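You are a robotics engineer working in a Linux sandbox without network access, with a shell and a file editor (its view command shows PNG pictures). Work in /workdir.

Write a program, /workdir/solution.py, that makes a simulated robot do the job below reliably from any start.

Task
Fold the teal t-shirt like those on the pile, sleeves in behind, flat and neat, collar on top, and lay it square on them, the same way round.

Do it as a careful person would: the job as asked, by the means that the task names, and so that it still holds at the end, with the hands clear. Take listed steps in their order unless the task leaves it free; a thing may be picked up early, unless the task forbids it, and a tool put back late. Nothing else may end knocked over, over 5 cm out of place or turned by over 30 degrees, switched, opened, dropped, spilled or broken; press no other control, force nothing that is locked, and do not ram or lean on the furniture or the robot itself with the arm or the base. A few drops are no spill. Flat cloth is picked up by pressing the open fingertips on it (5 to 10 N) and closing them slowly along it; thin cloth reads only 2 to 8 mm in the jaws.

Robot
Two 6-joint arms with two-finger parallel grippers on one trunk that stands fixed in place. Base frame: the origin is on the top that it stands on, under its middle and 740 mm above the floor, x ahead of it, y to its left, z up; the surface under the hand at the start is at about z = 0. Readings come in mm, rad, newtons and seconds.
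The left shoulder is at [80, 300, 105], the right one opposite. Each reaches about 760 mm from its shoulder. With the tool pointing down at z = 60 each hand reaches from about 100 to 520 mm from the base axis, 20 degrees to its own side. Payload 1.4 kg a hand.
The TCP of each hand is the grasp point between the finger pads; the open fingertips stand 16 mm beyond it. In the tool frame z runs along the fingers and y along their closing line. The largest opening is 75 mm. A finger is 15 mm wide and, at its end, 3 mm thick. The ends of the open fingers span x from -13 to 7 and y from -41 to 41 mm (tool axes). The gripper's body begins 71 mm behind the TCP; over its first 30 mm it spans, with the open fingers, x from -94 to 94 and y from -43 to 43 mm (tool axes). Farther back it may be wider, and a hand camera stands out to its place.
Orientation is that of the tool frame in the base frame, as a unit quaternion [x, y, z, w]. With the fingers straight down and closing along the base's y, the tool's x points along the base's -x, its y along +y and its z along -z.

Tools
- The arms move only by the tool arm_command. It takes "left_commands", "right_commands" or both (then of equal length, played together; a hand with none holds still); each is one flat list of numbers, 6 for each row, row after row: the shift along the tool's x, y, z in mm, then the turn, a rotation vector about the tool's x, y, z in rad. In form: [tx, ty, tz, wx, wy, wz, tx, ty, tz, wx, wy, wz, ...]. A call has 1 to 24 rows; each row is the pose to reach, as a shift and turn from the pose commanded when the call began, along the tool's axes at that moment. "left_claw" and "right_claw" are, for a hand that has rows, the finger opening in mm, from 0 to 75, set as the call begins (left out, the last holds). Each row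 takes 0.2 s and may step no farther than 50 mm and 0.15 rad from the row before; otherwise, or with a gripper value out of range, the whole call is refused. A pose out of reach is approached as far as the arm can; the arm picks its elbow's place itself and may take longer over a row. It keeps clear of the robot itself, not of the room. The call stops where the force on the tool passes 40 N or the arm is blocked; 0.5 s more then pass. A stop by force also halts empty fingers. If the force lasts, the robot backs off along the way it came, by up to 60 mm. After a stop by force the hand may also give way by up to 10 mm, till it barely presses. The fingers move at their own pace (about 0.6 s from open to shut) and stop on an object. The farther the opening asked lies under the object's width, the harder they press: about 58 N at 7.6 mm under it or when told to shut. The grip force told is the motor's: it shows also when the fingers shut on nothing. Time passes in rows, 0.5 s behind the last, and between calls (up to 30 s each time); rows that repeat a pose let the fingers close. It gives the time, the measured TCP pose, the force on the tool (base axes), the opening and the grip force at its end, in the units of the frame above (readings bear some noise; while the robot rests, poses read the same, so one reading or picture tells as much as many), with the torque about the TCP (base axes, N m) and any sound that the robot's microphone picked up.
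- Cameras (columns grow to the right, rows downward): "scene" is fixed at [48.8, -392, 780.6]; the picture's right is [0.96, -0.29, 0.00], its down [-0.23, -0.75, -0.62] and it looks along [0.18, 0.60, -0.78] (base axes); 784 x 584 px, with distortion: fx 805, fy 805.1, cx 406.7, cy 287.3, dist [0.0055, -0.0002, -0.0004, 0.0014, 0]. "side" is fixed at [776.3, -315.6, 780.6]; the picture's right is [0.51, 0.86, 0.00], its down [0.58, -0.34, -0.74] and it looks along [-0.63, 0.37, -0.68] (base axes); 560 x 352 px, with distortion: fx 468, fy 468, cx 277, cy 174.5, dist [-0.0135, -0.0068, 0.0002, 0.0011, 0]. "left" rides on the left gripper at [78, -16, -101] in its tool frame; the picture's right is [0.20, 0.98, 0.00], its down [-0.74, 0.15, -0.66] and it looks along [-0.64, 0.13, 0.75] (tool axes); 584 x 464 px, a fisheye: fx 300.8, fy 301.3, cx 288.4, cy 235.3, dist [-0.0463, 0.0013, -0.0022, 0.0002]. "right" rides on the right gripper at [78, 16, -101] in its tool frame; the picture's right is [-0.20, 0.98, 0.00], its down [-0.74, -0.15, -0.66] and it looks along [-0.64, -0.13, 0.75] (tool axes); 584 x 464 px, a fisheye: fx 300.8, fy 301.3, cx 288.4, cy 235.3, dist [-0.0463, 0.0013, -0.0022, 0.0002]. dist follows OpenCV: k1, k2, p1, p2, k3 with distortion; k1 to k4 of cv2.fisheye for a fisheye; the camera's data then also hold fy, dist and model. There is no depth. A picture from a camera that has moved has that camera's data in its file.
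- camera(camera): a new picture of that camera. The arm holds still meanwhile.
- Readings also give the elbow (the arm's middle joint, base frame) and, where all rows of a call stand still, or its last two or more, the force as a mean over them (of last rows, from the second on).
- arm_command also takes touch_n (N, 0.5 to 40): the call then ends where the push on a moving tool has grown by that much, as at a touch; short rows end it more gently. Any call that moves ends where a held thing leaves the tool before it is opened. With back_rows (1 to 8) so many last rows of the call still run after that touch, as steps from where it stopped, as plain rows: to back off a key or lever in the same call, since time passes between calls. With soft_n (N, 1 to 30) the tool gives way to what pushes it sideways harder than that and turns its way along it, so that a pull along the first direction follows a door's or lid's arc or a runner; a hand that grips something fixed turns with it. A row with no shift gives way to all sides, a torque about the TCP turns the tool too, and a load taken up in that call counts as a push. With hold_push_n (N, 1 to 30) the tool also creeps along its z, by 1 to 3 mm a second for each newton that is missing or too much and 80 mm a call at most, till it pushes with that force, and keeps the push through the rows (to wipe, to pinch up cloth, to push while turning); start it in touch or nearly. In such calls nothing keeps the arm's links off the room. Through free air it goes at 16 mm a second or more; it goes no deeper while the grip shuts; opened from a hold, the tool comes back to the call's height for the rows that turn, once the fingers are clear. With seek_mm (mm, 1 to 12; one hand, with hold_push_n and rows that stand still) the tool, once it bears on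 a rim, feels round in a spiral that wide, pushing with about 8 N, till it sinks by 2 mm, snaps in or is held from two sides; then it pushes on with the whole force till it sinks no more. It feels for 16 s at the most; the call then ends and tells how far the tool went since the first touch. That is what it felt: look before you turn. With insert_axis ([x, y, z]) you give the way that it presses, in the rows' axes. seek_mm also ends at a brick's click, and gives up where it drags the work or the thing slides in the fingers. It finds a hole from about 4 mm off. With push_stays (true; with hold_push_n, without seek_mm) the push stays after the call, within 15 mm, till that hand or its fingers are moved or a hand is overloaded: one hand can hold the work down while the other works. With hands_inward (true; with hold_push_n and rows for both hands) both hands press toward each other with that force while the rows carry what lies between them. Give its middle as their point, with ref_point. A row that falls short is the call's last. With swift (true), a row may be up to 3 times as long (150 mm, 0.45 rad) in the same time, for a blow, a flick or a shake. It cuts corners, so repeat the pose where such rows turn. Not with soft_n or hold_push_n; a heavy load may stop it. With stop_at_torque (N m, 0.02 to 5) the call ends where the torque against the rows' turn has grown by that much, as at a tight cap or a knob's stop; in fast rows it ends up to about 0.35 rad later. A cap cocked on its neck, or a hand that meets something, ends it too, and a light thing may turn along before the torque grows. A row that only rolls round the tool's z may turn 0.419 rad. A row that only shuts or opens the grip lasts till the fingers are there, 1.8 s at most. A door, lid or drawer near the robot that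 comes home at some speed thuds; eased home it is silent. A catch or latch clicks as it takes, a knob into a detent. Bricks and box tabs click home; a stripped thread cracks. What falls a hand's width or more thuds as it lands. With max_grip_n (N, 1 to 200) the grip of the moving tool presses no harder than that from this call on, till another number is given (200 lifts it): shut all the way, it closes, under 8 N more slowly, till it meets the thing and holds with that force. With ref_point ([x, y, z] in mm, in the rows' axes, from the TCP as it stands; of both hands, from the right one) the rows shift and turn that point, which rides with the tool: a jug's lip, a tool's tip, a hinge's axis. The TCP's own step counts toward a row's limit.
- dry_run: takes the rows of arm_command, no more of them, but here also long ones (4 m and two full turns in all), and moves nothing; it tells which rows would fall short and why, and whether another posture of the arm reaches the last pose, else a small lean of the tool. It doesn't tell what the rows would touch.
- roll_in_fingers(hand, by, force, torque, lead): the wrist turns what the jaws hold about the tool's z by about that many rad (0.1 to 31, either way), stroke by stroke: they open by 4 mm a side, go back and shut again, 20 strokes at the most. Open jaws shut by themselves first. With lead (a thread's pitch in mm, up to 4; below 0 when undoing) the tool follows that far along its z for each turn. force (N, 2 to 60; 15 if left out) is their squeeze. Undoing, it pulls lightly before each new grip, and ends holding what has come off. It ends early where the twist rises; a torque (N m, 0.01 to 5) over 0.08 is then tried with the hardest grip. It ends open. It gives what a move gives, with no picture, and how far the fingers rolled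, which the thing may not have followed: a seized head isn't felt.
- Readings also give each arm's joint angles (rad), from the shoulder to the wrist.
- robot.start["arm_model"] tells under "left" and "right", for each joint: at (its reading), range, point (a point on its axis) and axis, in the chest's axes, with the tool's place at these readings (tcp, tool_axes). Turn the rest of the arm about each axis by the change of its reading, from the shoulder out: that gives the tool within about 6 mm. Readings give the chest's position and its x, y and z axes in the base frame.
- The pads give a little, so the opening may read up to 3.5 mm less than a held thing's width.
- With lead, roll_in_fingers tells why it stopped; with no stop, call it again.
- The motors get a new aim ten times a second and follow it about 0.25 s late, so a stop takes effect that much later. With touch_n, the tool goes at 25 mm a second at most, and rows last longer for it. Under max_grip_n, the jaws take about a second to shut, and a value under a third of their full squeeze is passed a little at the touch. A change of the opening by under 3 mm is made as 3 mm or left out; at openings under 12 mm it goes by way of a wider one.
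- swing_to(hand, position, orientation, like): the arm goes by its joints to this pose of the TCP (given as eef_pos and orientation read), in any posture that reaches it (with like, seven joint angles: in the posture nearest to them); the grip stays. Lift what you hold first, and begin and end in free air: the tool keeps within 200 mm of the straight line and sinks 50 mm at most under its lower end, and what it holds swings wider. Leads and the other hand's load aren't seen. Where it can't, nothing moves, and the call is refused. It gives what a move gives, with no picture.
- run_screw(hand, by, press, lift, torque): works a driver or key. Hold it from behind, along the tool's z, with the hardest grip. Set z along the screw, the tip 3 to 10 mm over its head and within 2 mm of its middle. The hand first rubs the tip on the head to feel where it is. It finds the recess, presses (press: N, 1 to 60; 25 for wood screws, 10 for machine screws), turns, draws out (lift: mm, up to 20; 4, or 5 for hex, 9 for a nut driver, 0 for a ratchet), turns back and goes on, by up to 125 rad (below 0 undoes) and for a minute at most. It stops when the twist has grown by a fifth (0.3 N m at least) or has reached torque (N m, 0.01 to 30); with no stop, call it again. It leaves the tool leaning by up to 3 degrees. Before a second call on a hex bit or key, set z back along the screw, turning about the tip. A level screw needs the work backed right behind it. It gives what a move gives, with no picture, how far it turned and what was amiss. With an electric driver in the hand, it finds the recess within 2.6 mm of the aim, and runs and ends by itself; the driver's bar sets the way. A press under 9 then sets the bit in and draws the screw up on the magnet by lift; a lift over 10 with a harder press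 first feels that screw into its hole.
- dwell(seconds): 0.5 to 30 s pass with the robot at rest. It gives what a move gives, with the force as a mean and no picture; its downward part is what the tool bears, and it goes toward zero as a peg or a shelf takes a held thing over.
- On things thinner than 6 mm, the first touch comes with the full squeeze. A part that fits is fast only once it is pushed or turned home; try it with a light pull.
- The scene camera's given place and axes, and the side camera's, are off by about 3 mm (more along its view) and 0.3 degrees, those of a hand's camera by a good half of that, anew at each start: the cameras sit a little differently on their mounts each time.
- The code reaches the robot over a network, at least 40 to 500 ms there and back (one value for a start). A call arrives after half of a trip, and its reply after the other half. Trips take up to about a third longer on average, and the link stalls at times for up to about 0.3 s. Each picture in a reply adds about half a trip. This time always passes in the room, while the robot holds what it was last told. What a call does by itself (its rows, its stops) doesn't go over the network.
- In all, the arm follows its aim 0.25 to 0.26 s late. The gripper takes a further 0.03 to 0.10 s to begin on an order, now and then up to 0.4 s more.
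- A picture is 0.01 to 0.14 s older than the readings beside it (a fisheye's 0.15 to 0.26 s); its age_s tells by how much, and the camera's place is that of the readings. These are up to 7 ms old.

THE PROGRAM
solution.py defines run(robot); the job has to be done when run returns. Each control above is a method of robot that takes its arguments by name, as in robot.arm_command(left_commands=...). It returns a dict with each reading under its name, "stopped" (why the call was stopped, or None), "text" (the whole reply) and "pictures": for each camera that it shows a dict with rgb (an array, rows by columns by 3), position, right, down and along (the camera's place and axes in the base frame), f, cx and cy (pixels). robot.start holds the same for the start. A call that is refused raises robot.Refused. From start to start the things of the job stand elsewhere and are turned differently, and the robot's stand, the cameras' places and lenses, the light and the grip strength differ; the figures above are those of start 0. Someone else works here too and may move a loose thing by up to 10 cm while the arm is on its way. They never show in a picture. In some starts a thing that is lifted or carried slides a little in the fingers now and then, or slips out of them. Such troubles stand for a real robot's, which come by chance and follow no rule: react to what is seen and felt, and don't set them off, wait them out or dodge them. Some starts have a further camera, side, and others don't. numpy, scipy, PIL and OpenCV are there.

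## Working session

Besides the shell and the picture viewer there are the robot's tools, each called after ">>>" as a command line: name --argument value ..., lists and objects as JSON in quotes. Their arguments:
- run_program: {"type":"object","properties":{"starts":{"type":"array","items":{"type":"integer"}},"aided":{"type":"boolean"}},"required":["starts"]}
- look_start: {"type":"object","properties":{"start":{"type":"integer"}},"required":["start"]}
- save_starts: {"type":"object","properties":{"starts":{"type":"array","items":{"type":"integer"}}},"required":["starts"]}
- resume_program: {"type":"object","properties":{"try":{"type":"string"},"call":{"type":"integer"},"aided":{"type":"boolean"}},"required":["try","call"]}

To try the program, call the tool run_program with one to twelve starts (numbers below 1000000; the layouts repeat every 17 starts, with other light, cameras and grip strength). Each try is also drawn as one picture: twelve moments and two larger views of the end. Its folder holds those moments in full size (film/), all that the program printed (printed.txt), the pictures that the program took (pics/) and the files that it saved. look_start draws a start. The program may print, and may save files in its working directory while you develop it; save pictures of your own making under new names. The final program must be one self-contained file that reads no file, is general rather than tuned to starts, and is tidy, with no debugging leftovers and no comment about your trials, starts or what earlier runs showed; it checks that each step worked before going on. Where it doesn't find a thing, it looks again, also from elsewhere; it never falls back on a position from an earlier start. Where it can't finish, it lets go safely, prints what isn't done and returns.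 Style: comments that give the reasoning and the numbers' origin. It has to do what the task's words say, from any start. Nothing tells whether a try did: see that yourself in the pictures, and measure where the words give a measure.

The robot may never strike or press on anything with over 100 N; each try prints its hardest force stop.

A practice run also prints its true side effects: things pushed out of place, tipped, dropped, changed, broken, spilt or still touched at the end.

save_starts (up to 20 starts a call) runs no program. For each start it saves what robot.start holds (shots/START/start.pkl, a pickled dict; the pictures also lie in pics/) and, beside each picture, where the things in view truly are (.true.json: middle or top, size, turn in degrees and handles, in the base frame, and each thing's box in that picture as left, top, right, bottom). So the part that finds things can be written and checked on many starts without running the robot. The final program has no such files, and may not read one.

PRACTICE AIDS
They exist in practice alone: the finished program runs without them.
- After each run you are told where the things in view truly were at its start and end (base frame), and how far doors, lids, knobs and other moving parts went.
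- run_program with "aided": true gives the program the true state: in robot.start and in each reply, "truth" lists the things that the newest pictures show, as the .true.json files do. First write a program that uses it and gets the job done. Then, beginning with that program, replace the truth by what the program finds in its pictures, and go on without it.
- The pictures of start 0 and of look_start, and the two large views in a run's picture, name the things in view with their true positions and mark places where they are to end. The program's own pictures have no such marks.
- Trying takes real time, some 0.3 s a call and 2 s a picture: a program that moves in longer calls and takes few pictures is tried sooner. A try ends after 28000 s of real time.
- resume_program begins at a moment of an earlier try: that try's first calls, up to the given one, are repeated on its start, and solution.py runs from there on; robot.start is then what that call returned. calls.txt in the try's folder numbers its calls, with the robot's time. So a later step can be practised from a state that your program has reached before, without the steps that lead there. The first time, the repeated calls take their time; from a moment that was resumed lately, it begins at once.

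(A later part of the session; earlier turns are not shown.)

```bash
cd /workdir; mkdir -p dev; cat > dev/sheet.py <<'E'
import cv2,numpy as np,pickle,sys
def sheet(imgs,cols,w):
    out=[]
    for lab,im in imgs:
        im=cv2.resize(im,(w,int(im.shape[0]*w/im.shape[1])),interpolation=cv2.INTER_AREA).copy()
        cv2.putText(im,str(lab),(4,16),0,0.55,(255,255,255),2)
        out.append(im)
    h=max(i.shape[0] for i in out)
    out=[np.pad(i,((0,h-i.shape[0]),(0,0),(0,0))) for i in out]
    while len(out)%cols: out.append(np.zeros_like(out[0]))
    return np.vstack([np.hstack(out[i:i+cols]) for i in range(0,len(out),cols)])
if __name__=='__main__':
    for cam in ['scene','right','side']:
        ims=[]
        for s in range(17):
            d=pickle.load(open(f'shots/{s}/start.pkl','rb'))
            if cam in d['pictures']:
                p=d['pictures'][cam]
                ims.append((s,p['rgb'][:,:,::-1]))
                if cam!='right': print(s,cam,p['position'],p['along'],p['f'],p['rgb'].shape)
        cv2.imwrite(f'dev/sheet_{cam}.png',sheet(ims,5,390))
E
python3 dev/sheet.py
```

```text
0 scene [  48.8 -392.   780.6] [ 0.1821  0.5961 -0.782 ] 805.0 (584, 784, 3)
1 scene [ -95.6 -561.9  572.6] [ 0.5723  0.6692 -0.4741] 805.0 (584, 784, 3)
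2 scene [-144.8  494.6  613.9] [ 0.6398 -0.5541 -0.5325] 805.0 (584, 784, 3)
3 scene [-30.7 486.4 736.9] [ 0.4264 -0.5686 -0.7034] 805.0 (584, 784, 3)
4 scene [ -85.8 -574.1  564.5] [ 0.5586  0.6861 -0.466 ] 805.0 (584, 784, 3)
5 scene [154.6 901.6 847. ] [ 0.1239 -0.7634 -0.6339] 805.0 (584, 784, 3)
6 scene [-171.7  783.5  923.1] [ 0.3961 -0.6624 -0.6359] 805.0 (584, 784, 3)
7 scene [ -37.8 -541.  1096.3] [ 0.2998  0.4706 -0.8299] 805.0 (584, 784, 3)
8 scene [ 284.9 -514.8  760. ] [-0.0162  0.5962 -0.8027] 726.3 (584, 784, 3)
9 scene [-246.4 -729.7  900.8] [ 0.4998  0.6112 -0.6137] 805.0 (584, 784, 3)
10 scene [-173.9  529.7  589.9] [ 0.6268 -0.6099 -0.4849] 805.0 (584, 784, 3)
11 scene [ 222.3 -528.8  763. ] [ 0.043   0.615  -0.7874] 750.4 (584, 784, 3)
12 scene [ -73.3 -577.3 1051.6] [ 0.3291  0.5065 -0.797 ] 805.0 (584, 784, 3)
13 scene [ 311.5 -685.8  576.7] [-0.0999  0.8233 -0.5587] 786.4 (584, 784, 3)
14 scene [ -36.5 -516.   675.8] [ 0.4898  0.6174 -0.6156] 805.0 (584, 784, 3)
15 scene [-189.6 -516.   591.8] [ 0.6547  0.587  -0.4762] 805.0 (584, 784, 3)
16 scene [-118.  -407.3  717. ] [ 0.5592  0.5152 -0.6495] 805.0 (584, 784, 3)
0 side [ 776.3 -315.6  780.6] [-0.6344  0.3734 -0.6768] 468.0 (352, 560, 3)
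1 side [-190.9  300.9  728.5] [ 0.6197 -0.4108 -0.6688] 468.0 (352, 560, 3)
2 side [ -15.1 -547.2  652.5] [ 0.4577  0.6618 -0.5937] 468.0 (352, 560, 3)
3 side [ 517.4 -486.7  736.9] [-0.3687  0.6164 -0.6958] 468.0 (352, 560, 3)
4 side [ 664.4 -549.   564.5] [-0.4841  0.7313 -0.4804] 468.0 (352, 560, 3)
5 side [-225.5  383.4  639.3] [ 0.6643 -0.5015 -0.5542] 468.0 (352, 560, 3)
6 side [-185.7 -472.2  679.2] [ 0.6056  0.5179 -0.6042] 468.0 (352, 560, 3)
7 side [ 830.5 -123.1  814.9] [-0.6378  0.284  -0.7159] 468.0 (352, 560, 3)
8 side [624.4 374.2 760. ] [-0.4522 -0.4397 -0.776 ] 468.0 (352, 560, 3)
9 side [-260.9  340.1  678.5] [ 0.6695 -0.4529 -0.5887] 468.0 (352, 560, 3)
10 side [ 130.1 -943.2  807.3] [ 0.1229  0.8079 -0.5763] 468.0 (352, 560, 3)
11 side [-189.1  473.4  635.4] [ 0.6558 -0.5254 -0.5421] 468.0 (352, 560, 3)
12 side [ 781.5 -300.7  784.1] [-0.6458  0.3595 -0.6736] 468.0 (352, 560, 3)
13 side [ 875.3 -269.2  731.6] [-0.7204  0.3308 -0.6096] 468.0 (352, 560, 3)
14 side [339.  465.2 799.1] [-0.0721 -0.4684 -0.8805] 468.0 (352, 560, 3)
15 side [-272.2  433.5  591.8] [ 0.7477 -0.466  -0.473 ] 468.0 (352, 560, 3)
16 side [657.9 406.4 717. ] [-0.458  -0.5718 -0.6807] 468.0 (352, 560, 3)
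```

View /workdir/dev/sheet_scene.png

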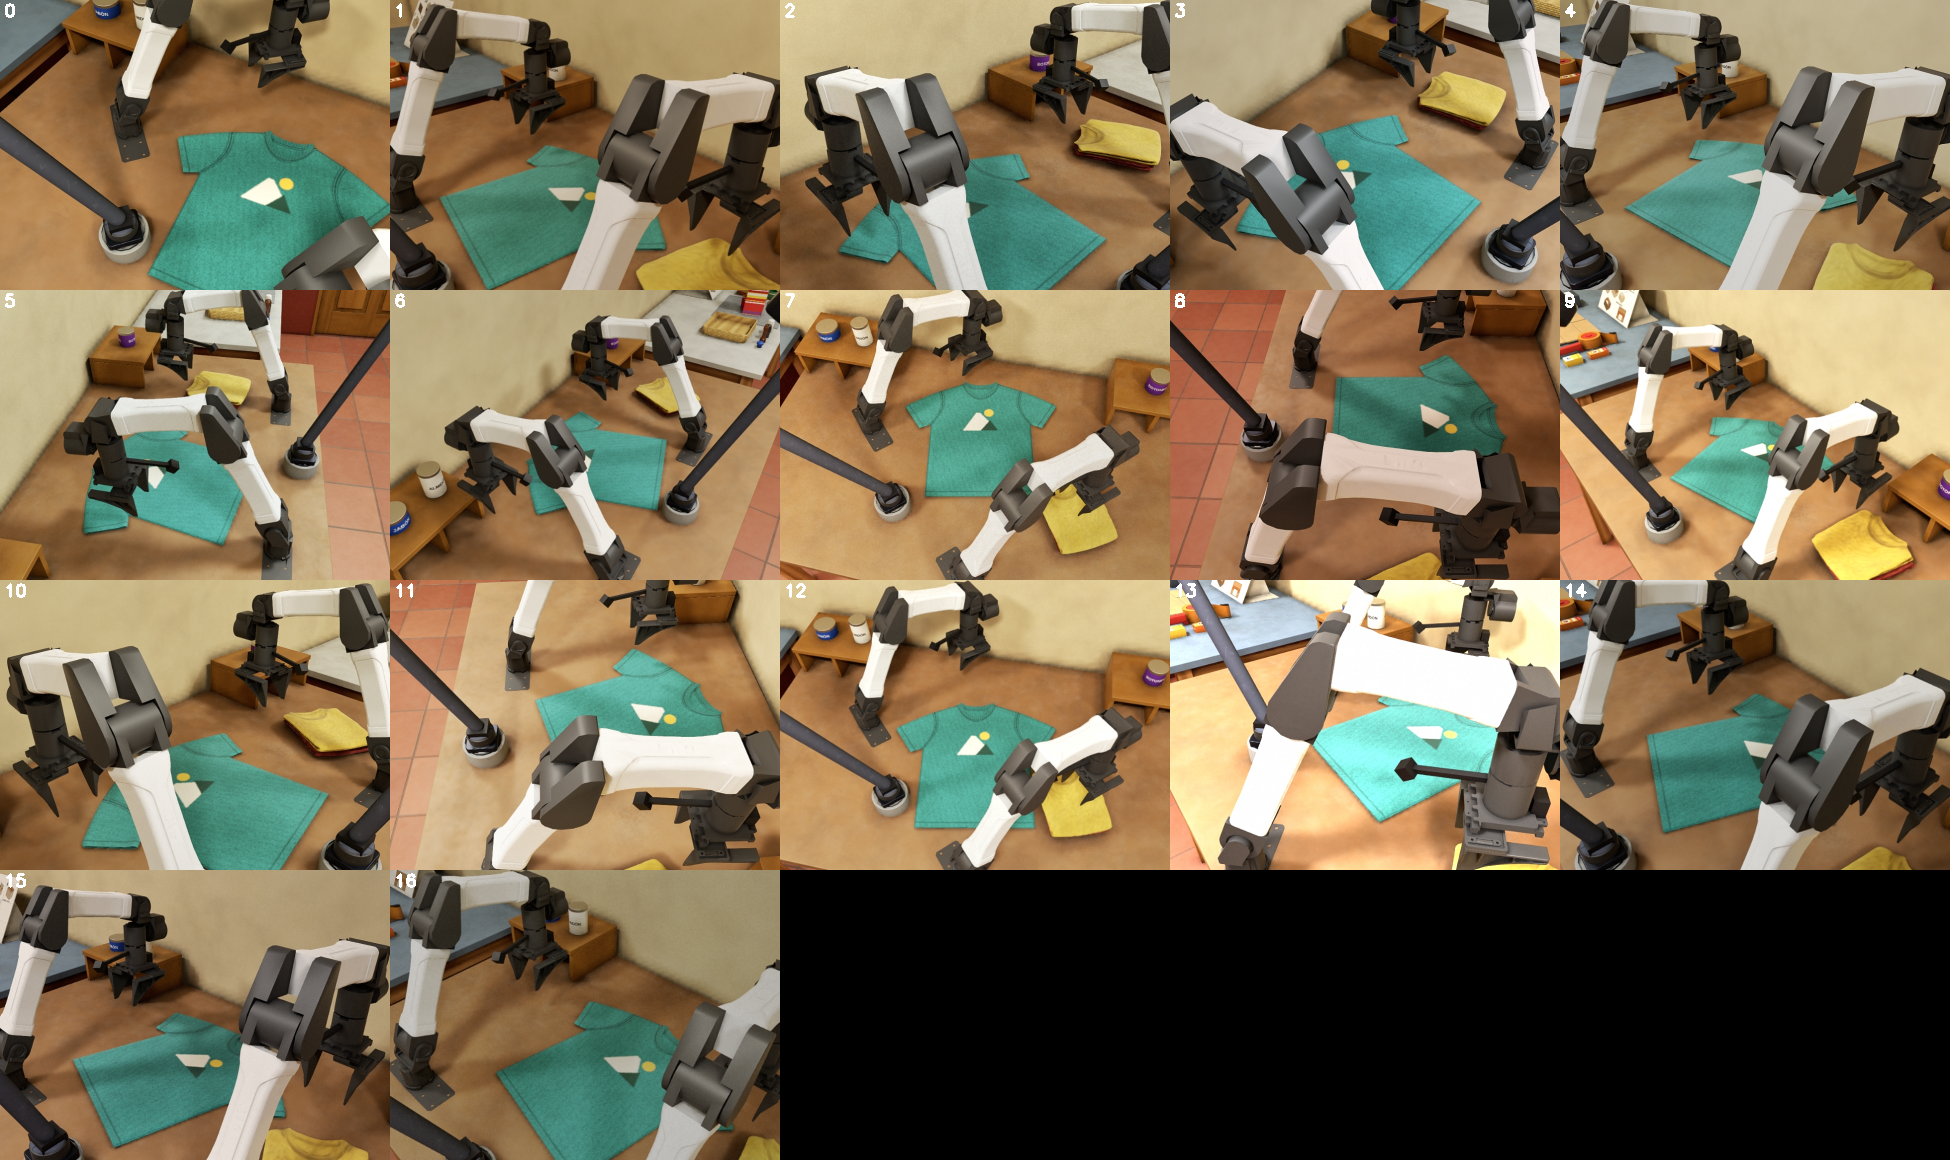

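View /workdir/dev/sheet_right.png

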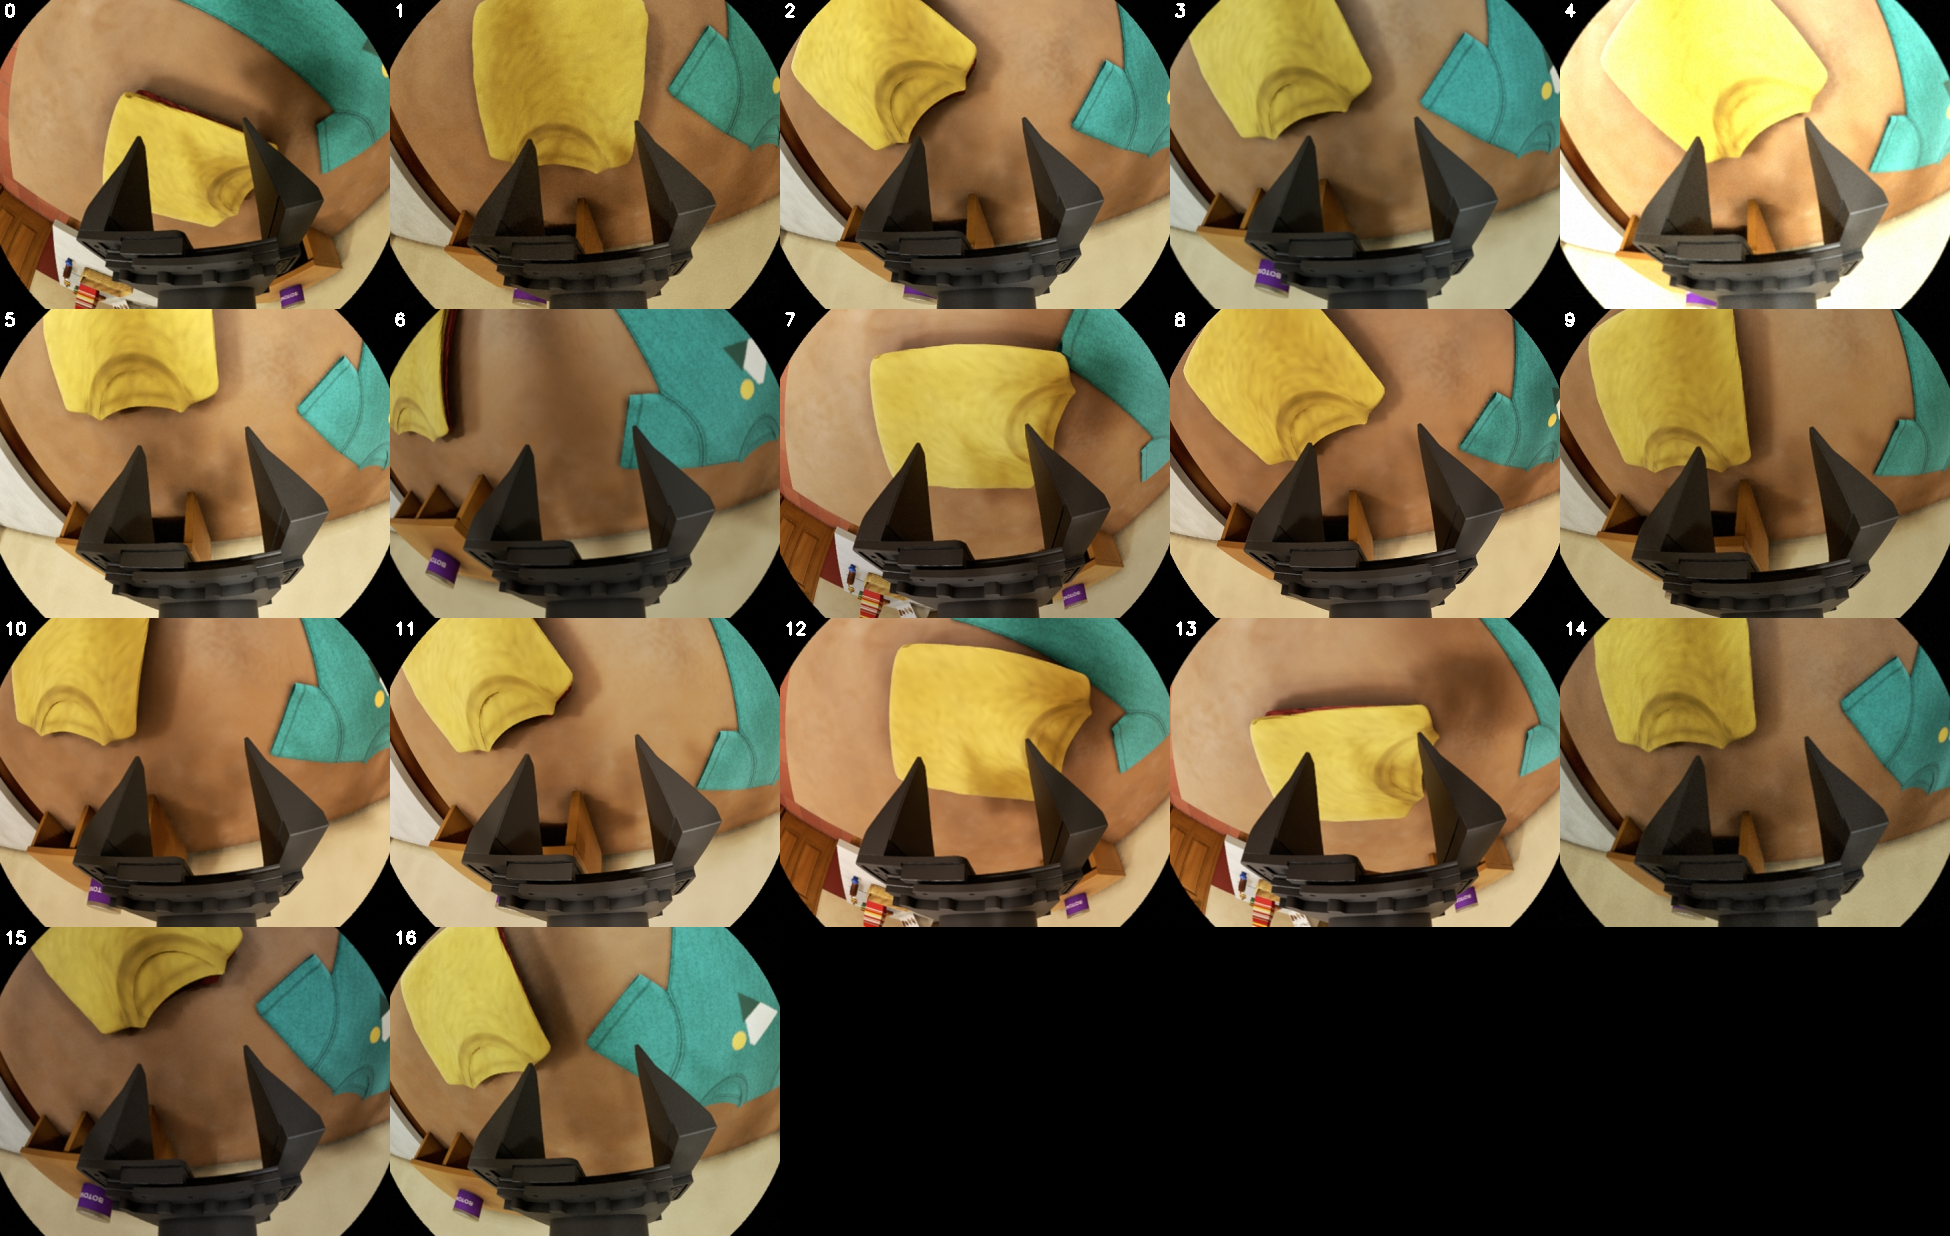

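View /workdir/dev/sheet_side.png

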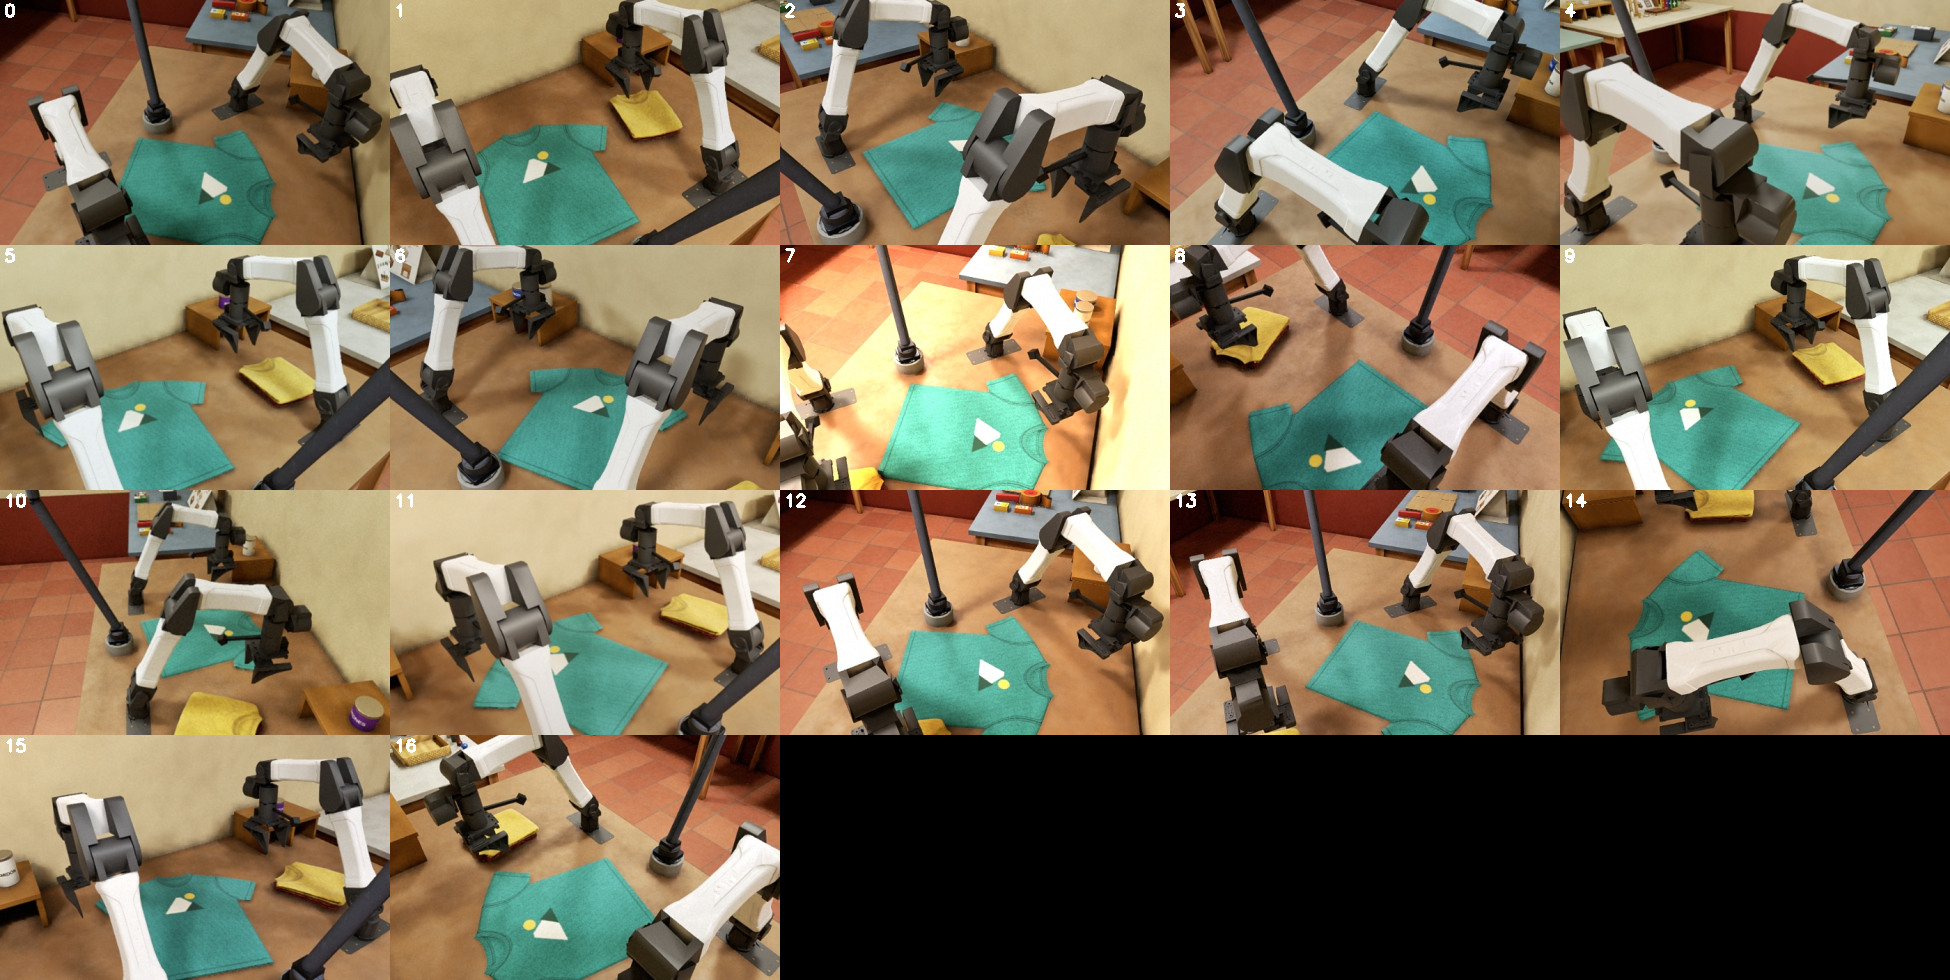

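View /workdir/shots/7/pics/000_scene.png

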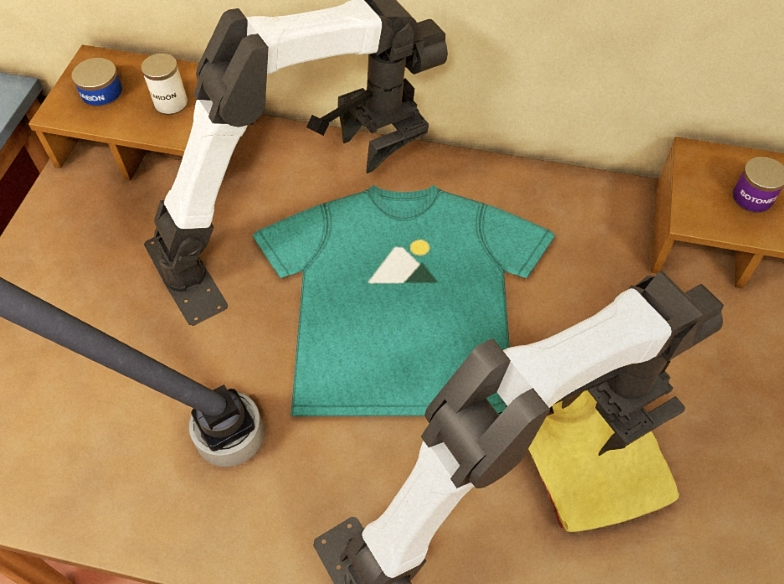

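View /workdir/shots/9/pics/000_scene.png

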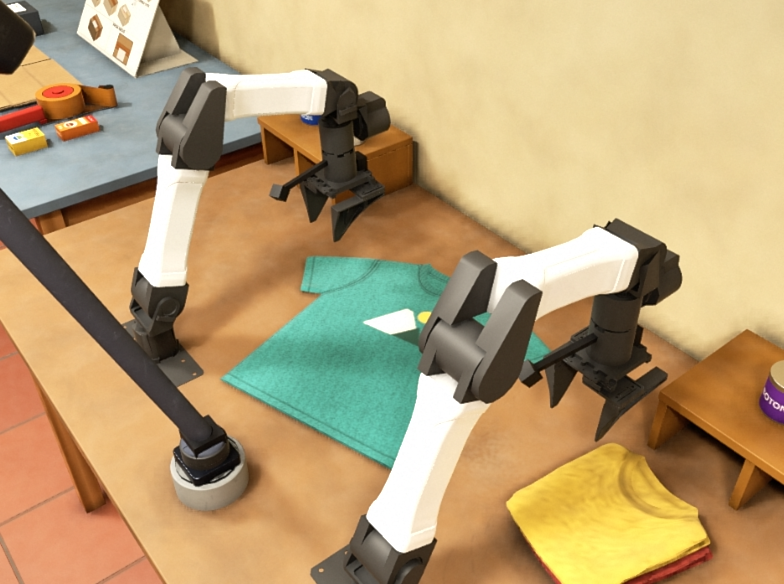

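```bash
cd /workdir; cat > dev/kin.py <<'E'
import numpy as np, pickle
from scipy.spatial.transform import Rotation as Rot
def rot(v):
    v=np.asarray(v,float); a=np.linalg.norm(v)
    if a<1e-12: return np.eye(3)
    k=v/a; K=np.array([[0,-k[2],k[1]],[k[2],0,-k[0]],[-k[1],k[0],0]])
    return np.eye(3)+np.sin(a)*K+(1-np.cos(a))*K@K
def logrot(R): return Rot.from_matrix(R).as_rotvec()
class Kin:
    def __init__(s,start,side):
        m=start['arm_model'][side]; idx=[i for i,a in enumerate(m['axis']) if np.linalg.norm(a)>.5]
        c=np.array(start['chest position'])
        s.idx=idx; s.at=np.array(m['at'])[idx]; s.rng=np.array(m['range'])[idx]
        s.pt=np.array(m['point'])[idx]+c; s.ax=np.array(m['axis'])[idx]; s.ax/=np.linalg.norm(s.ax,axis=1)[:,None]
        s.tcp=np.array(m['tcp'])+c; s.R=Rot.from_matrix(np.array(m['tool_axes']).T).as_matrix()
    def fk(s,q):
        R=np.eye(3); t=np.zeros(3); P=[];A=[]
        for i in range(6):
            P.append(R@s.pt[i]+t); A.append(R@s.ax[i])
            r=rot(s.ax[i]*(q[i]-s.at[i])); t=t+R@(s.pt[i]-r@s.pt[i]); R=R@r
        return R@s.tcp+t,R@s.R,np.array(P),np.array(A)
    def ik(s,p,R,q=None,it=60):
        q=s.at.copy() if q is None else q.copy()
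        for _ in range(it):
            p0,R0,P,A=s.fk(q)
            e=np.r_[p-p0,200*logrot(R@R0.T)]
            if np.linalg.norm(e)<.3: break
            J=np.vstack([np.cross(A,p0-P).T,200*A.T])
            dq=np.linalg.solve(J.T@J+100*np.eye(6),J.T@e)
            dq*=min(1,.4/max(1e-9,abs(dq).max()))
            q=np.clip(q+dq,s.rng[:,0],s.rng[:,1])
        return q,np.linalg.norm(e)
def tool(yaw,pitch=0,roll=0):
    R0=np.diag([-1.,1,-1])
    return rot([0,0,yaw])@rot([0,-pitch,0])@rot([roll,0,0])@R0
if __name__=='__main__':
    st=pickle.load(open('shots/0/start.pkl','rb'))
    k=Kin(st,'right')
    print(k.fk(k.at)[0])
    for pitch in [-20,0,15,30,45,60,90]:
        print('pitch',pitch)
        for z in [15,60,120,200,300,400,500]:
            ok=[r for r in range(60,800,10) if k.ik(np.array([60+r,-300,z]),tool(0,np.radians(pitch)))[1]<1]
            print('  z',z,(min(ok),max(ok)) if ok else None,end=';')
        print()
E
python3 dev/kin.py
```

```text
[ 399.3 -296.7  116.5]
pitch -20
  z 15 (60, 350);  z 60 (60, 310);  z 120 (110, 180);  z 200 None;  z 300 None;  z 400 None;  z 500 None;
pitch 0
  z 15 (60, 460);  z 60 (60, 440);  z 120 (60, 390);  z 200 None;  z 300 None;  z 400 None;  z 500 None;
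pitch 15
  z 15 (60, 530);  z 60 (60, 510);  z 120 (60, 480);  z 200 (130, 400);  z 300 None;  z 400 None;  z 500 None;
pitch 30
  z 15 (60, 600);  z 60 (60, 580);  z 120 (60, 550);  z 200 (80, 500);  z 300 (230, 350);  z 400 None;  z 500 None;
pitch 45
  z 15 (130, 660);  z 60 (100, 650);  z 120 (60, 620);  z 200 (60, 580);  z 300 (110, 490);  z 400 None;  z 500 None;
pitch 60
  z 15 (260, 710);  z 60 (180, 710);  z 120 (140, 690);  z 200 (60, 650);  z 300 (60, 580);  z 400 (130, 450);  z 500 None;
pitch 90
  z 15 (510, 770);  z 60 (440, 770);  z 120 (330, 770);  z 200 (220, 750);  z 300 (100, 710);  z 400 (60, 650);  z 500 (60, 530);
```

```bash
cd /workdir; cat > dev/base0.py <<'E'
import numpy as np, os, time, pickle
from scipy.spatial.transform import Rotation as Rot
def rot(v):
    return Rot.from_rotvec(np.asarray(v,float)).as_matrix()
def logrot(R): return Rot.from_matrix(R).as_rotvec()
def tool(yaw,pitch=0,roll=0):
    return rot([0,0,yaw])@rot([0,-pitch,0])@rot([roll,0,0])@np.diag([-1.,1,-1])
D=np.radians
class Bot:
    def __init__(s,robot):
        s.r=robot; s.last=robot.start; s.cmd={}
        for h in ('left','right'): s.cmd[h]=s.pose(h)
    def pose(s,h):
        return np.array(s.last[h+'_eef_pos'],float),Rot.from_quat(s.last[h+'_orientation']).as_matrix()
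    def show(s,tag):
        for h in ('left','right'):
            p,R=s.pose(h); c,C=s.cmd[h]
            print(tag,h,'t',s.last['clock'],'p',p.round(1),'p-c',(p-c).round(1),'dR',np.degrees(logrot(R@C.T)).round(1),'F',s.last[h+'_force'],'gap',s.last[h+'_finger_gap'],s.last[h+'_grip_force'],s.last['stopped'])
    def rows(s,paths,claws={},**kw):
        n=len(next(iter(paths.values())))
        for i in range(0,n,24):
            a=dict(kw)
            for h,path in paths.items():
                c,C=s.cmd[h]; flat=[]
                for p,R in path[i:i+24]:
                    flat+=list(C.T@(p-c))+list(logrot(C.T@R))
                a[h+'_commands']=[float(x) for x in flat]
                if h in claws: a[h+'_claw']=claws[h]
            s.last=s.r.arm_command(**a)
            for h,path in paths.items(): s.cmd[h]=path[i:i+24][-1]
            if s.last['stopped']: print('STOP',s.last['text']); break
        return s.last
    def go(s,step=40,claws={},extra=0,kw={},**goals):
        # goals: hand -> list of waypoints
        goals={h:(g if isinstance(g,list) else [g]) for h,g in goals.items()}
        paths={h:[] for h in goals}; cur={h:s.cmd[h] for h in goals}
        for k in range(len(next(iter(goals.values())))):
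            n=1
            for h in goals:
                p,R=goals[h][k]; c,C=cur[h]
                n=max(n,int(np.ceil(np.linalg.norm(np.array(p)-c)/step)),int(np.ceil(np.linalg.norm(logrot(C.T@R))/.13)))
            for h in goals:
                p,R=goals[h][k]; c,C=cur[h]; p=np.array(p,float); w=logrot(C.T@R)
                paths[h]+=[(c+(p-c)*t,C@rot(w*t)) for t in np.arange(1,n+1)/n]; cur[h]=(p,R)
        for h in goals: paths[h]+=[paths[h][-1]]*extra
        return s.rows(paths,claws,**kw)
    def still(s,hands,n,claws={},**kw):
        return s.rows({h:[s.cmd[h]]*n for h in hands},claws,**kw)
    def cam(s,c):
        s.last=s.r.camera(camera=c); return s.last['pictures'][c]
    def truth(s):
        T=s.last.get('truth')
        if isinstance(T,dict): T=T['things']
        return {t['name']:t for t in T}
E
cat > dev/e1.py <<'E'
def run(robot):
    t0=time.time()
    print(os.getcwd(),[x for x in dir(robot) if not x.startswith('_')])
    b=Bot(robot); print(robot.start.keys()); T=b.truth(); print(T['teal t-shirt'])
    sh=T['teal t-shirt']; oc=np.array(sh['own_corners']); hem=(oc[0]+oc[1])/2; u=np.array(sh['neck'])-hem; u[2]=0; u/=np.linalg.norm(u); v=np.array([-u[1],u[0],0]); hem[2]=0
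    yaw=np.arctan2(u[1],u[0])
    P=lambda a,c,z: hem+a*u+c*v+[0,0,z]
    b.show('start')
    r=b.still(['left','right'],2); b.show('still'); print(r['text'],list(r.get('pictures',{}).keys()),time.time()-t0)
    RL=tool(yaw,D(20)); RR=tool(yaw+D(0),D(0))
    b.go(left=(P(415,-94,70),tool(yaw,D(30))),right=(P(25,-94,70),RR),claws={'left':40,'right':40}); b.show('above'); print(time.time()-t0)
    b.cam('scene'); b.cam('side'); b.cam('left'); b.cam('right'); print(time.time()-t0)
    b.go(left=(P(415,-94,35),tool(yaw,D(30))),right=(P(25,-94,35),RR)); b.show('low')
    r=b.still(['left','right'],12,hold_push_n=7); b.show('push'); print(r['text'],time.time()-t0)
    r=b.still(['left','right'],10,claws={'left':0,'right':0},hold_push_n=7,max_grip_n=200); b.show('pinch'); print(r['text'],time.time()-t0)
    b.cam('scene'); b.cam('side'); b.cam('left'); b.cam('right')
    r=b.still(['left','right'],2); b.show('still')
    b.go(left=(P(415,-80,90),tool(yaw,D(30))),right=(P(25,-80,90),tool(yaw,D(10))),step=20); b.show('lift');print(time.time()-t0)
    b.cam('scene'); b.cam('side'); b.cam('left'); b.cam('right')
    b.go(left=(P(415,40,190),tool(yaw,D(45))),right=(P(25,40,190),tool(yaw,D(25))),step=20); b.show('lift2');print(time.time()-t0)
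    b.cam('scene'); b.cam('side'); b.cam('left'); b.cam('right')
    b.go(left=(P(415,-94,40),tool(yaw,D(30))),right=(P(25,-94,40),tool(yaw,D(0))),step=15); b.show('lay');print(time.time()-t0)
    b.cam('scene'); b.cam('side')
    b.still(['left','right'],4,claws={'left':40,'right':40})
    b.go(left=(P(415,-94,120),tool(yaw,D(45))),right=(P(25,-94,120),tool(yaw,D(10))),step=20)
    b.go(left=([300,400,150],tool(0,D(30))),right=([300,-400,150],tool(0,D(30))))
    b.cam('scene'); b.cam('side'); print(b.truth()['teal t-shirt'],time.time()-t0)
E
cat dev/base0.py dev/e1.py > solution.py
```

```text
(no output)
```

>>> run_program --starts '[3]' --aided true

```text
start 3: the program ran to its end; ended at 36 s after 32 calls; force stops 0; side effects: none; picture: runs/003_start3/film.png
truly, at the start (base frame, mm): teal t-shirt middle [352.0, 36.0, 2.0], its own corners (two of the hem, then the upper outer ends) [[141.0, 228.0, 2.0], [103.0, -103.0, 2.0], [437.0, -227.0, 3.0], [494.0, 274.0, 3.0]], the middle of its top edge [554.0, 13.0, 2.0], 100% lying open; folded yellow t-shirt middle [309.0, -384.0, 31.0], turned -83.0 degrees; folded red t-shirt middle [322.0, -386.0, 10.0], turned -85.0 degrees; starch tin middle [620.0, 470.0, 159.0], turned -90.0 degrees; button tin middle [620.0, -510.0, 146.0], turned -90.0 degrees; soap tin middle [620.0, 600.0, 139.0], turned -90.0 degrees
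truly, at the end (base frame, mm): teal t-shirt middle [372.0, 47.0, 5.0], its own corners (two of the hem, then the upper outer ends) [[163.0, 199.0, 3.0], [140.0, -58.0, 2.0], [429.0, -3.0, 1.0], [508.0, 252.0, 2.0]], the middle of its top edge [569.0, 4.0, 18.0], 76% lying open; folded yellow t-shirt middle [309.0, -384.0, 31.0], turned -83.0 degrees; folded red t-shirt middle [322.0, -386.0, 10.0], turned -85.0 degrees; button tin middle [620.0, -510.0, 146.0], turned -90.0 degrees; starch tin middle [620.0, 470.0, 159.0], turned -90.0 degrees; soap tin middle [620.0, 600.0, 139.0], turned -90.0 degrees
28.7  24.1] p-c [ -2.3  49.4 -10.9] dR [-1.1  3.2  0.3] F [-2.3, -1.0, 11.2] gap 3.6 15.7 None
pinch right t 16.1 p [162.9 -53.   20.3] p-c [ 26.8 -19.3 -14.7] dR [2.  0.1 0.6] F [0.3, -0.9, 9.0] gap 4.1 17.1 None
clock: 16.1
left_eef_pos: [521.3, -28.7, 24.1]
left_orientation: [0.05, 0.971, -0.025, 0.232]
left_force: [-2.3, -1.0, 11.2]
left_mean force: [-2.17, -0.67, 10.28]
left_torque: [0.14, 0.11, 0.05]
left_finger_gap: 3.6
left_grip_force: 15.7
left_joint angles: [0.646, 1.073, 0.0, 0.621, 1.023, 1.782, 0.496]
left_elbow: [261.0, 148.2, 231.0]
right_eef_pos: [162.9, -53.0, 20.3]
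right_orientation: [0.052, 0.998, 0.017, -0.002]
right_force: [0.3, -0.9, 9.0]
right_mean force: [0.21, -0.46, 9.55]
right_torque: [-0.07, -0.02, -0.03]
right_finger_gap: 4.1
right_grip_force: 17.1
right_joint angles: [1.014, 0.108, 0.0, 2.143, 0.862, 1.552, 1.119]
right_elbow: [85.0, -258.9, 367.9]
left joints allow a turn about the tool's z of: [2.618, -1.571]
right joints allow a turn about the tool's z of: [0.873, -3.316]
chest position: [0.1, 0.0, 104.9]
chest axes: [[1.0, 0.0, 0.0002], [0.0, 1.0, 0.0], [-0.0002, 0.0, 1.0]] 73.14534091949463
still left t 18.1 p [521.2 -28.7  24.1] p-c [ -2.4  49.4 -10.9] dR [-1.1  3.2  0.3] F [-2.1, -1.0, 10.2] gap 3.6 15.2 None
still right t 18.1 p [163.  -53.   20.3] p-c [ 26.9 -19.3 -14.7] dR [2.1 0.1 0.6] F [-0.8, -0.2, 9.0] gap 4.1 17.3 None
lift left t 19.6 p [524.8 -12.   40.2] p-c [ -0.4  52.2 -49.8] dR [-0.1  5.6  0.6] F [-3.0, 1.3, 0.6] gap 3.6 15.1 None
lift right t 19.6 p [165.9 -45.9  59.7] p-c [ 28.2 -26.1 -30.3] dR [ 0.  -0.1  0.7] F [0.9, -4.1, -3.4] gap 4.1 17.4 None
100.4946117401123
lift2 left t 22.9 p [540.9 106.3 131.9] p-c [  2.   51.3 -58.1] dR [0.7 7.3 0.1] F [-3.4, -0.2, -1.4] gap 3.6 15.1 None
lift2 right t 22.9 p [181.8  68.  157.4] p-c [ 30.4 -31.4 -32.6] dR [ 0.5 -0.1  0.5] F [0.2, -8.9, -5.5] gap 4.1 16.2 None
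123.58888578414917
lay left t 27.3 p [529.8 -21.4  25.2] p-c [  6.2  56.7 -14.8] dR [-0.8  2.4  0.8] F [-9.2, 8.6, 4.9] gap 3.6 14.5 None
lay right t 27.3 p [170.2 -45.3  21.7] p-c [ 34.1 -11.6 -18.3] dR [ 4.3 -0.9 -0. ] F [2.3, 4.2, 10.1] gap 4.1 17.0 None
156.66463541984558
{'name': 'teal t-shirt', 'centre': [372.0, 47.0, 5.0], 'corners': [[498.0, 261.0, 3.0], [163.0, 199.0, 3.0], [135.0, -80.0, 12.0], [579.0, -42.0, 3.0]], 'top_z': 24.0, 'own_corners': [[163.0, 199.0, 3.0], [140.0, -58.0, 2.0], [429.0, -3.0, 1.0], [508.0, 252.0, 2.0]], 'lies_open': 0.76, 'neck': [569.0, 4.0, 18.0]} 194.19302463531494
```

```bash
cd /workdir; ls runs/003_start3 runs/003_start3/*/; head -c 6000 runs/003_start3/printed.txt; cat runs/003_start3/calls.txt | cut -c1-200
```

```text
runs/003_start3:
calls.txt
film
film.png
pics
printed.txt
solution.py

runs/003_start3/film/:
00_0s.png
01_4s.png
02_16s.png
03_16s.png
04_16s.png
05_20s.png
06_23s.png
07_28s.png
08_36s.png
09_36s.png
10_36s.png
11_36s.png

runs/003_start3/pics/:
000_left.json
000_left.png
000_right.json
000_right.png
000_scene.json
000_scene.png
000_side.json
000_side.png
003_scene.json
003_scene.png
004_side.json
004_side.png
005_left.json
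005_left.png
006_right.json
006_right.png
011_scene.json
011_scene.png
012_side.json
012_side.png
013_left.json
013_left.png
014_right.json
014_right.png
017_scene.json
017_scene.png
018_side.json
018_side.png
019_left.json
019_left.png
020_right.json
020_right.png
022_scene.json
022_scene.png
023_side.json
023_side.png
024_left.json
024_left.png
025_right.json
025_right.png
027_scene.json
027_scene.png
028_side.json
028_side.png
033_scene.json
033_scene.png
034_side.json
034_side.png
/workdir/runs/003_start3 ['Refused', 'start']
dict_keys(['stopped', 'text', 'clock', 'left_eef_pos', 'left_orientation', 'left_force', 'left_torque', 'left_finger_gap', 'left_grip_force', 'left_joint angles', 'left_elbow', 'right_eef_pos', 'right_orientation', 'right_force', 'right_torque', 'right_finger_gap', 'right_grip_force', 'right_joint angles', 'right_elbow', 'chest position', 'chest axes', 'truth', 'pictures', 'arm_model'])
{'name': 'teal t-shirt', 'centre': [352.0, 36.0, 2.0], 'corners': [[141.0, 228.0, 2.0], [103.0, -103.0, 2.0], [437.0, -227.0, 3.0], [494.0, 274.0, 3.0]], 'top_z': 8.0, 'own_corners': [[141.0, 228.0, 2.0], [103.0, -103.0, 2.0], [437.0, -227.0, 3.0], [494.0, 274.0, 3.0]], 'lies_open': 1.0, 'neck': [554.0, 13.0, 2.0]}
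start left t 0.0 p [397.6 296.5 109.6] p-c [0. 0. 0.] dR [0. 0. 0.] F [-1.0, 0.5, -0.1] gap 74.9 0.0 None
start right t 0.0 p [ 397.3 -296.2  117.7] p-c [0. 0. 0.] dR [0. 0. 0.] F [0.0, 1.2, -0.8] gap 74.9 0.0 None
still left t 1.1 p [397.7 296.3 109.6] p-c [ 0.1 -0.2  0. ] dR [-0.  -0.  -0.1] F [-0.5, -0.1, 0.6] gap 74.9 0.0 None
still right t 1.1 p [ 397.3 -295.9  117.7] p-c [0.  0.3 0. ] dR [0. 0. 0.] F [-0.5, -0.3, -0.4] gap 74.9 0.1 None
clock: 1.1
left_eef_pos: [397.7, 296.3, 109.6]
left_orientation: [0.001, 1.0, -0.003, -0.011]
left_force: [-0.5, -0.1, 0.6]
left_mean force: [-0.03, -0.01, -0.08]
left_torque: [-0.01, 0.03, 0.03]
left_finger_gap: 74.9
left_grip_force: 0.0
left_joint angles: [0.007, 0.45, 0.0, 1.335, 1.377, 1.566, 0.005]
left_elbow: [194.8, 299.1, 343.1]
right_eef_pos: [397.3, -295.9, 117.7]
right_orientation: [-0.001, 1.0, 0.003, -0.018]
right_force: [-0.5, -0.3, -0.4]
right_mean force: [-0.18, 0.12, 0.09]
right_torque: [0.0, 0.02, 0.01]
right_finger_gap: 74.9
right_grip_force: 0.1
right_joint angles: [0.009, 0.464, 0.0, 1.286, 1.428, 1.566, 0.005]
right_elbow: [198.0, -299.0, 341.0]
left joints allow a turn about the tool's z of: [2.094, -2.094]
right joints allow a turn about the tool's z of: [2.094, -2.094]
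chest position: [0.1, 0.0, 104.9]
chest axes: [[1.0, 0.0, 0.0], [0.0, 1.0, 0.0], [0.0, 0.0, 1.0]] [] 1.5012109279632568
above left t 3.6 p [502.4 -19.5  71.8] p-c [-21.2  58.6   1.8] dR [0.5 5.1 0.8] F [-3.7, 3.2, -0.6] gap 40.1 0.1 None
above right t 3.6 p [160.4 -59.6  76.3] p-c [ 24.3 -25.9   6.3] dR [0.1 0.5 0.9] F [0.4, -2.0, -0.9] gap 40.1 0.0 None
3.8385417461395264
11.764116764068604
low left t 5.4 p [501.  -20.7  39. ] p-c [-22.6  57.4   4. ] dR [0.3 4.8 0.8] F [9.6, -7.3, 2.1] gap 40.1 0.1 None
low right t 5.4 p [161.4 -58.8  41.1] p-c [ 25.3 -25.1   6.1] dR [0.2 0.3 0.8] F [-2.7, -1.9, 0.9] gap 40.1 0.0 None
push left t 8.7 p [511.4 -24.4  24.8] p-c [-12.2  53.7 -10.2] dR [-0.1  4.1  0.5] F [-6.5, 2.9, 4.1] gap 40.1 0.4 None
push right t 8.7 p [160.8 -57.8  20.5] p-c [ 24.7 -24.1 -14.5] dR [0.5 0.3 0.9] F [1.1, 0.1, 7.5] gap 39.8 0.1 None
clock: 8.7
left_eef_pos: [511.4, -24.4, 24.8]
left_orientation: [0.05, 0.973, -0.016, 0.224]
left_force: [-6.5, 2.9, 4.1]
left_mean force: [-7.01, 4.67, 1.27]
left_torque: [0.08, 0.06, 0.05]
left_finger_gap: 40.1
left_grip_force: 0.4
left_joint angles: [0.651, 1.033, 0.0, 0.693, 1.019, 1.792, 0.506]
left_elbow: [256.1, 150.0, 240.0]
right_eef_pos: [160.8, -57.8, 20.5]
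right_orientation: [0.049, 0.999, 0.004, -0.003]
right_force: [1.1, 0.1, 7.5]
right_mean force: [0.21, 0.54, 5.37]
right_torque: [0.06, -0.04, 0.0]
right_finger_gap: 39.8
right_grip_force: 0.1
right_joint angles: [1.019, 0.11, 0.0, 2.138, 0.89, 1.562, 1.117]
right_elbow: [85.9, -258.1, 367.0]
left joints allow a turn about the tool's z of: [2.618, -1.571]
right joints allow a turn about the tool's z of: [0.873, -3.316]
chest position: [0.1, 0.0, 104.9]
chest axes: [[1.0, 0.0, 0.0001], [0.0, 1.0, 0.0], [-0.0001, 0.0, 1.0]] 24.69097876548767
pinch left t 16.1 p [521.3 -28.7  24.1] p-c [ -2.3  49.4 -10.9] dR [-1.1  3.2  0.3] F [-2.3, -1.0, 11.2] gap 3.6 15.7 None
pinch right t 16.1 p [162.9 -53.   20.3] p-c [ 26.8 -19.3 -14.7] dR [2.  0.1 0.6] F [0.3, -0.9, 9.0] gap 4.1 17.1 None
clock: 16.1
left_eef_pos: [521.3, -28.7, 24.1]
left_orientation: [0.05, 0.971, -0.025, 0.232]
left_force: [-2.3, -1.0, 11.2]
left_mean force: [-2.17, -0.67, 10.28]
left_torque: [0.14, 0.11, 0.05]
left_finger_gap: 3.6
left_grip_force: 15.7
left_joint angles: [0.646, 1.073, 0.0, 0.621, 1.023, 1.782, 0.496]
left_elbow: [261.0, 148.2, 231.0]
right_eef_pos: [162.9, -53.0, 20.3]
right_orientation: [0.052, 0.998, 0.017, -0.002]
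right_force: [0.3, -0.9, 9.0]
right_mean force: [0.21, -0.46, 9.55]
right_torque: [-0.07, -0.02, -0.03]
right_finger_gap: 4.1
right_grip_force: 17.1
right_joint angles: [1.014, 0.108, 0.0, 2.143, 0.862, 1.552, 1.119]
right_elbow: [85.0, -258.9, 367.9]
left joints allow a turn about the tool's z of: [2.618, -1.571]
right joints allow a turn about the tool's z of: [0.873, -3.316]
chest position: [0.1, 0.0, 104.9]
chest axes: [[1.0, 0.0, 0.0002], [0.0, 1.0, 0.0], [-0.0002, 0.0, 1.0]] 73.14534091949463
still left t 18.1 p [521.2 -28.7  24.1] p-c [ -2.4  49.4 -10.9] dR [-1.1  3.2  0.3] F [-2.1, -1.0, 10.2] gap 3.6 15.2 None
still right t 18.1 p [163.  -53.   20.3] p-c [ 26.9 -19.3 -14.7] dR [2.1 0.1 0.6] F [-0.8, -0.2, 9.0] gap 4.1 17.3 None
lift left t 19.6 p [524.8 -12.   40.2] p-c [ -0.4  52.2 -49.8] dR [-0.1  5.6  0.6] F [-3.0, 1.3, 0.6] gap 3.6 15.1 None
lift right t 19.6 p [165.9 -45.9  59.7] p-c [ 28.2 -26.1 -30.3] dR [ 0.  -0.1  0.7] F [0.9, -4.1, -3.4] gap 4.1 17.4 None
100.4946117401123
lift2 left t 22.9 p [540.9 106.3 131.9] p-c [  2.   51.3 -58.1] dR [0.7 7.3 0.1] F [-3.4, -0.2, -1.4] gap 3.6 15.1 None
lift2 right t 22.9 p [181.8  68.  157.4] p-c [ 30.4 -31.4 -32.6] dR [ 0.5 -0.1  0.5] F [0.2, -8.9, -5.5] gap 4.1 16.2 None
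123.58888578414917
lay left t 27.3 p [529.8 -21.4  25.2] p-c [  6.2  56.7 -14.8] dR [-0.8  2.4  0.8] F [-9.2, 8.6, 4.9] gap 3.6 14.5 None
lay right t 27.3 p [170.2 -45.3  21.7] p-c [ 34.1 -11.6 -18.3] dR [ 4.3 -0.9 -0. ] F [2.3, 4.2, 10.1] gap 4.1 17.0 None
156.66463541984558
{'name': 'teal t-shirt1 1.1 s arm_command
2 3.6 s arm_command
3 3.8 s camera
4 4.1 s camera
5 4.3 s camera
6 4.5 s camera
7 5.4 s arm_command
8 8.7 s arm_command
9 16.1 s arm_command
10 16.3 s camera
11 16.5 s camera
12 16.8 s camera
13 17.0 s camera
14 18.1 s arm_command
15 19.6 s arm_command
16 19.7 s camera
17 20.0 s camera
18 20.2 s camera
19 20.5 s camera
20 22.9 s arm_command
21 23.1 s camera
22 23.3 s camera
23 23.5 s camera
24 23.8 s camera
25 27.3 s arm_command
26 27.5 s camera
27 27.8 s camera
28 30.8 s arm_command
29 32.2 s arm_command
30 35.7 s arm_command
31 35.9 s camera
32 36.1 s camera
```

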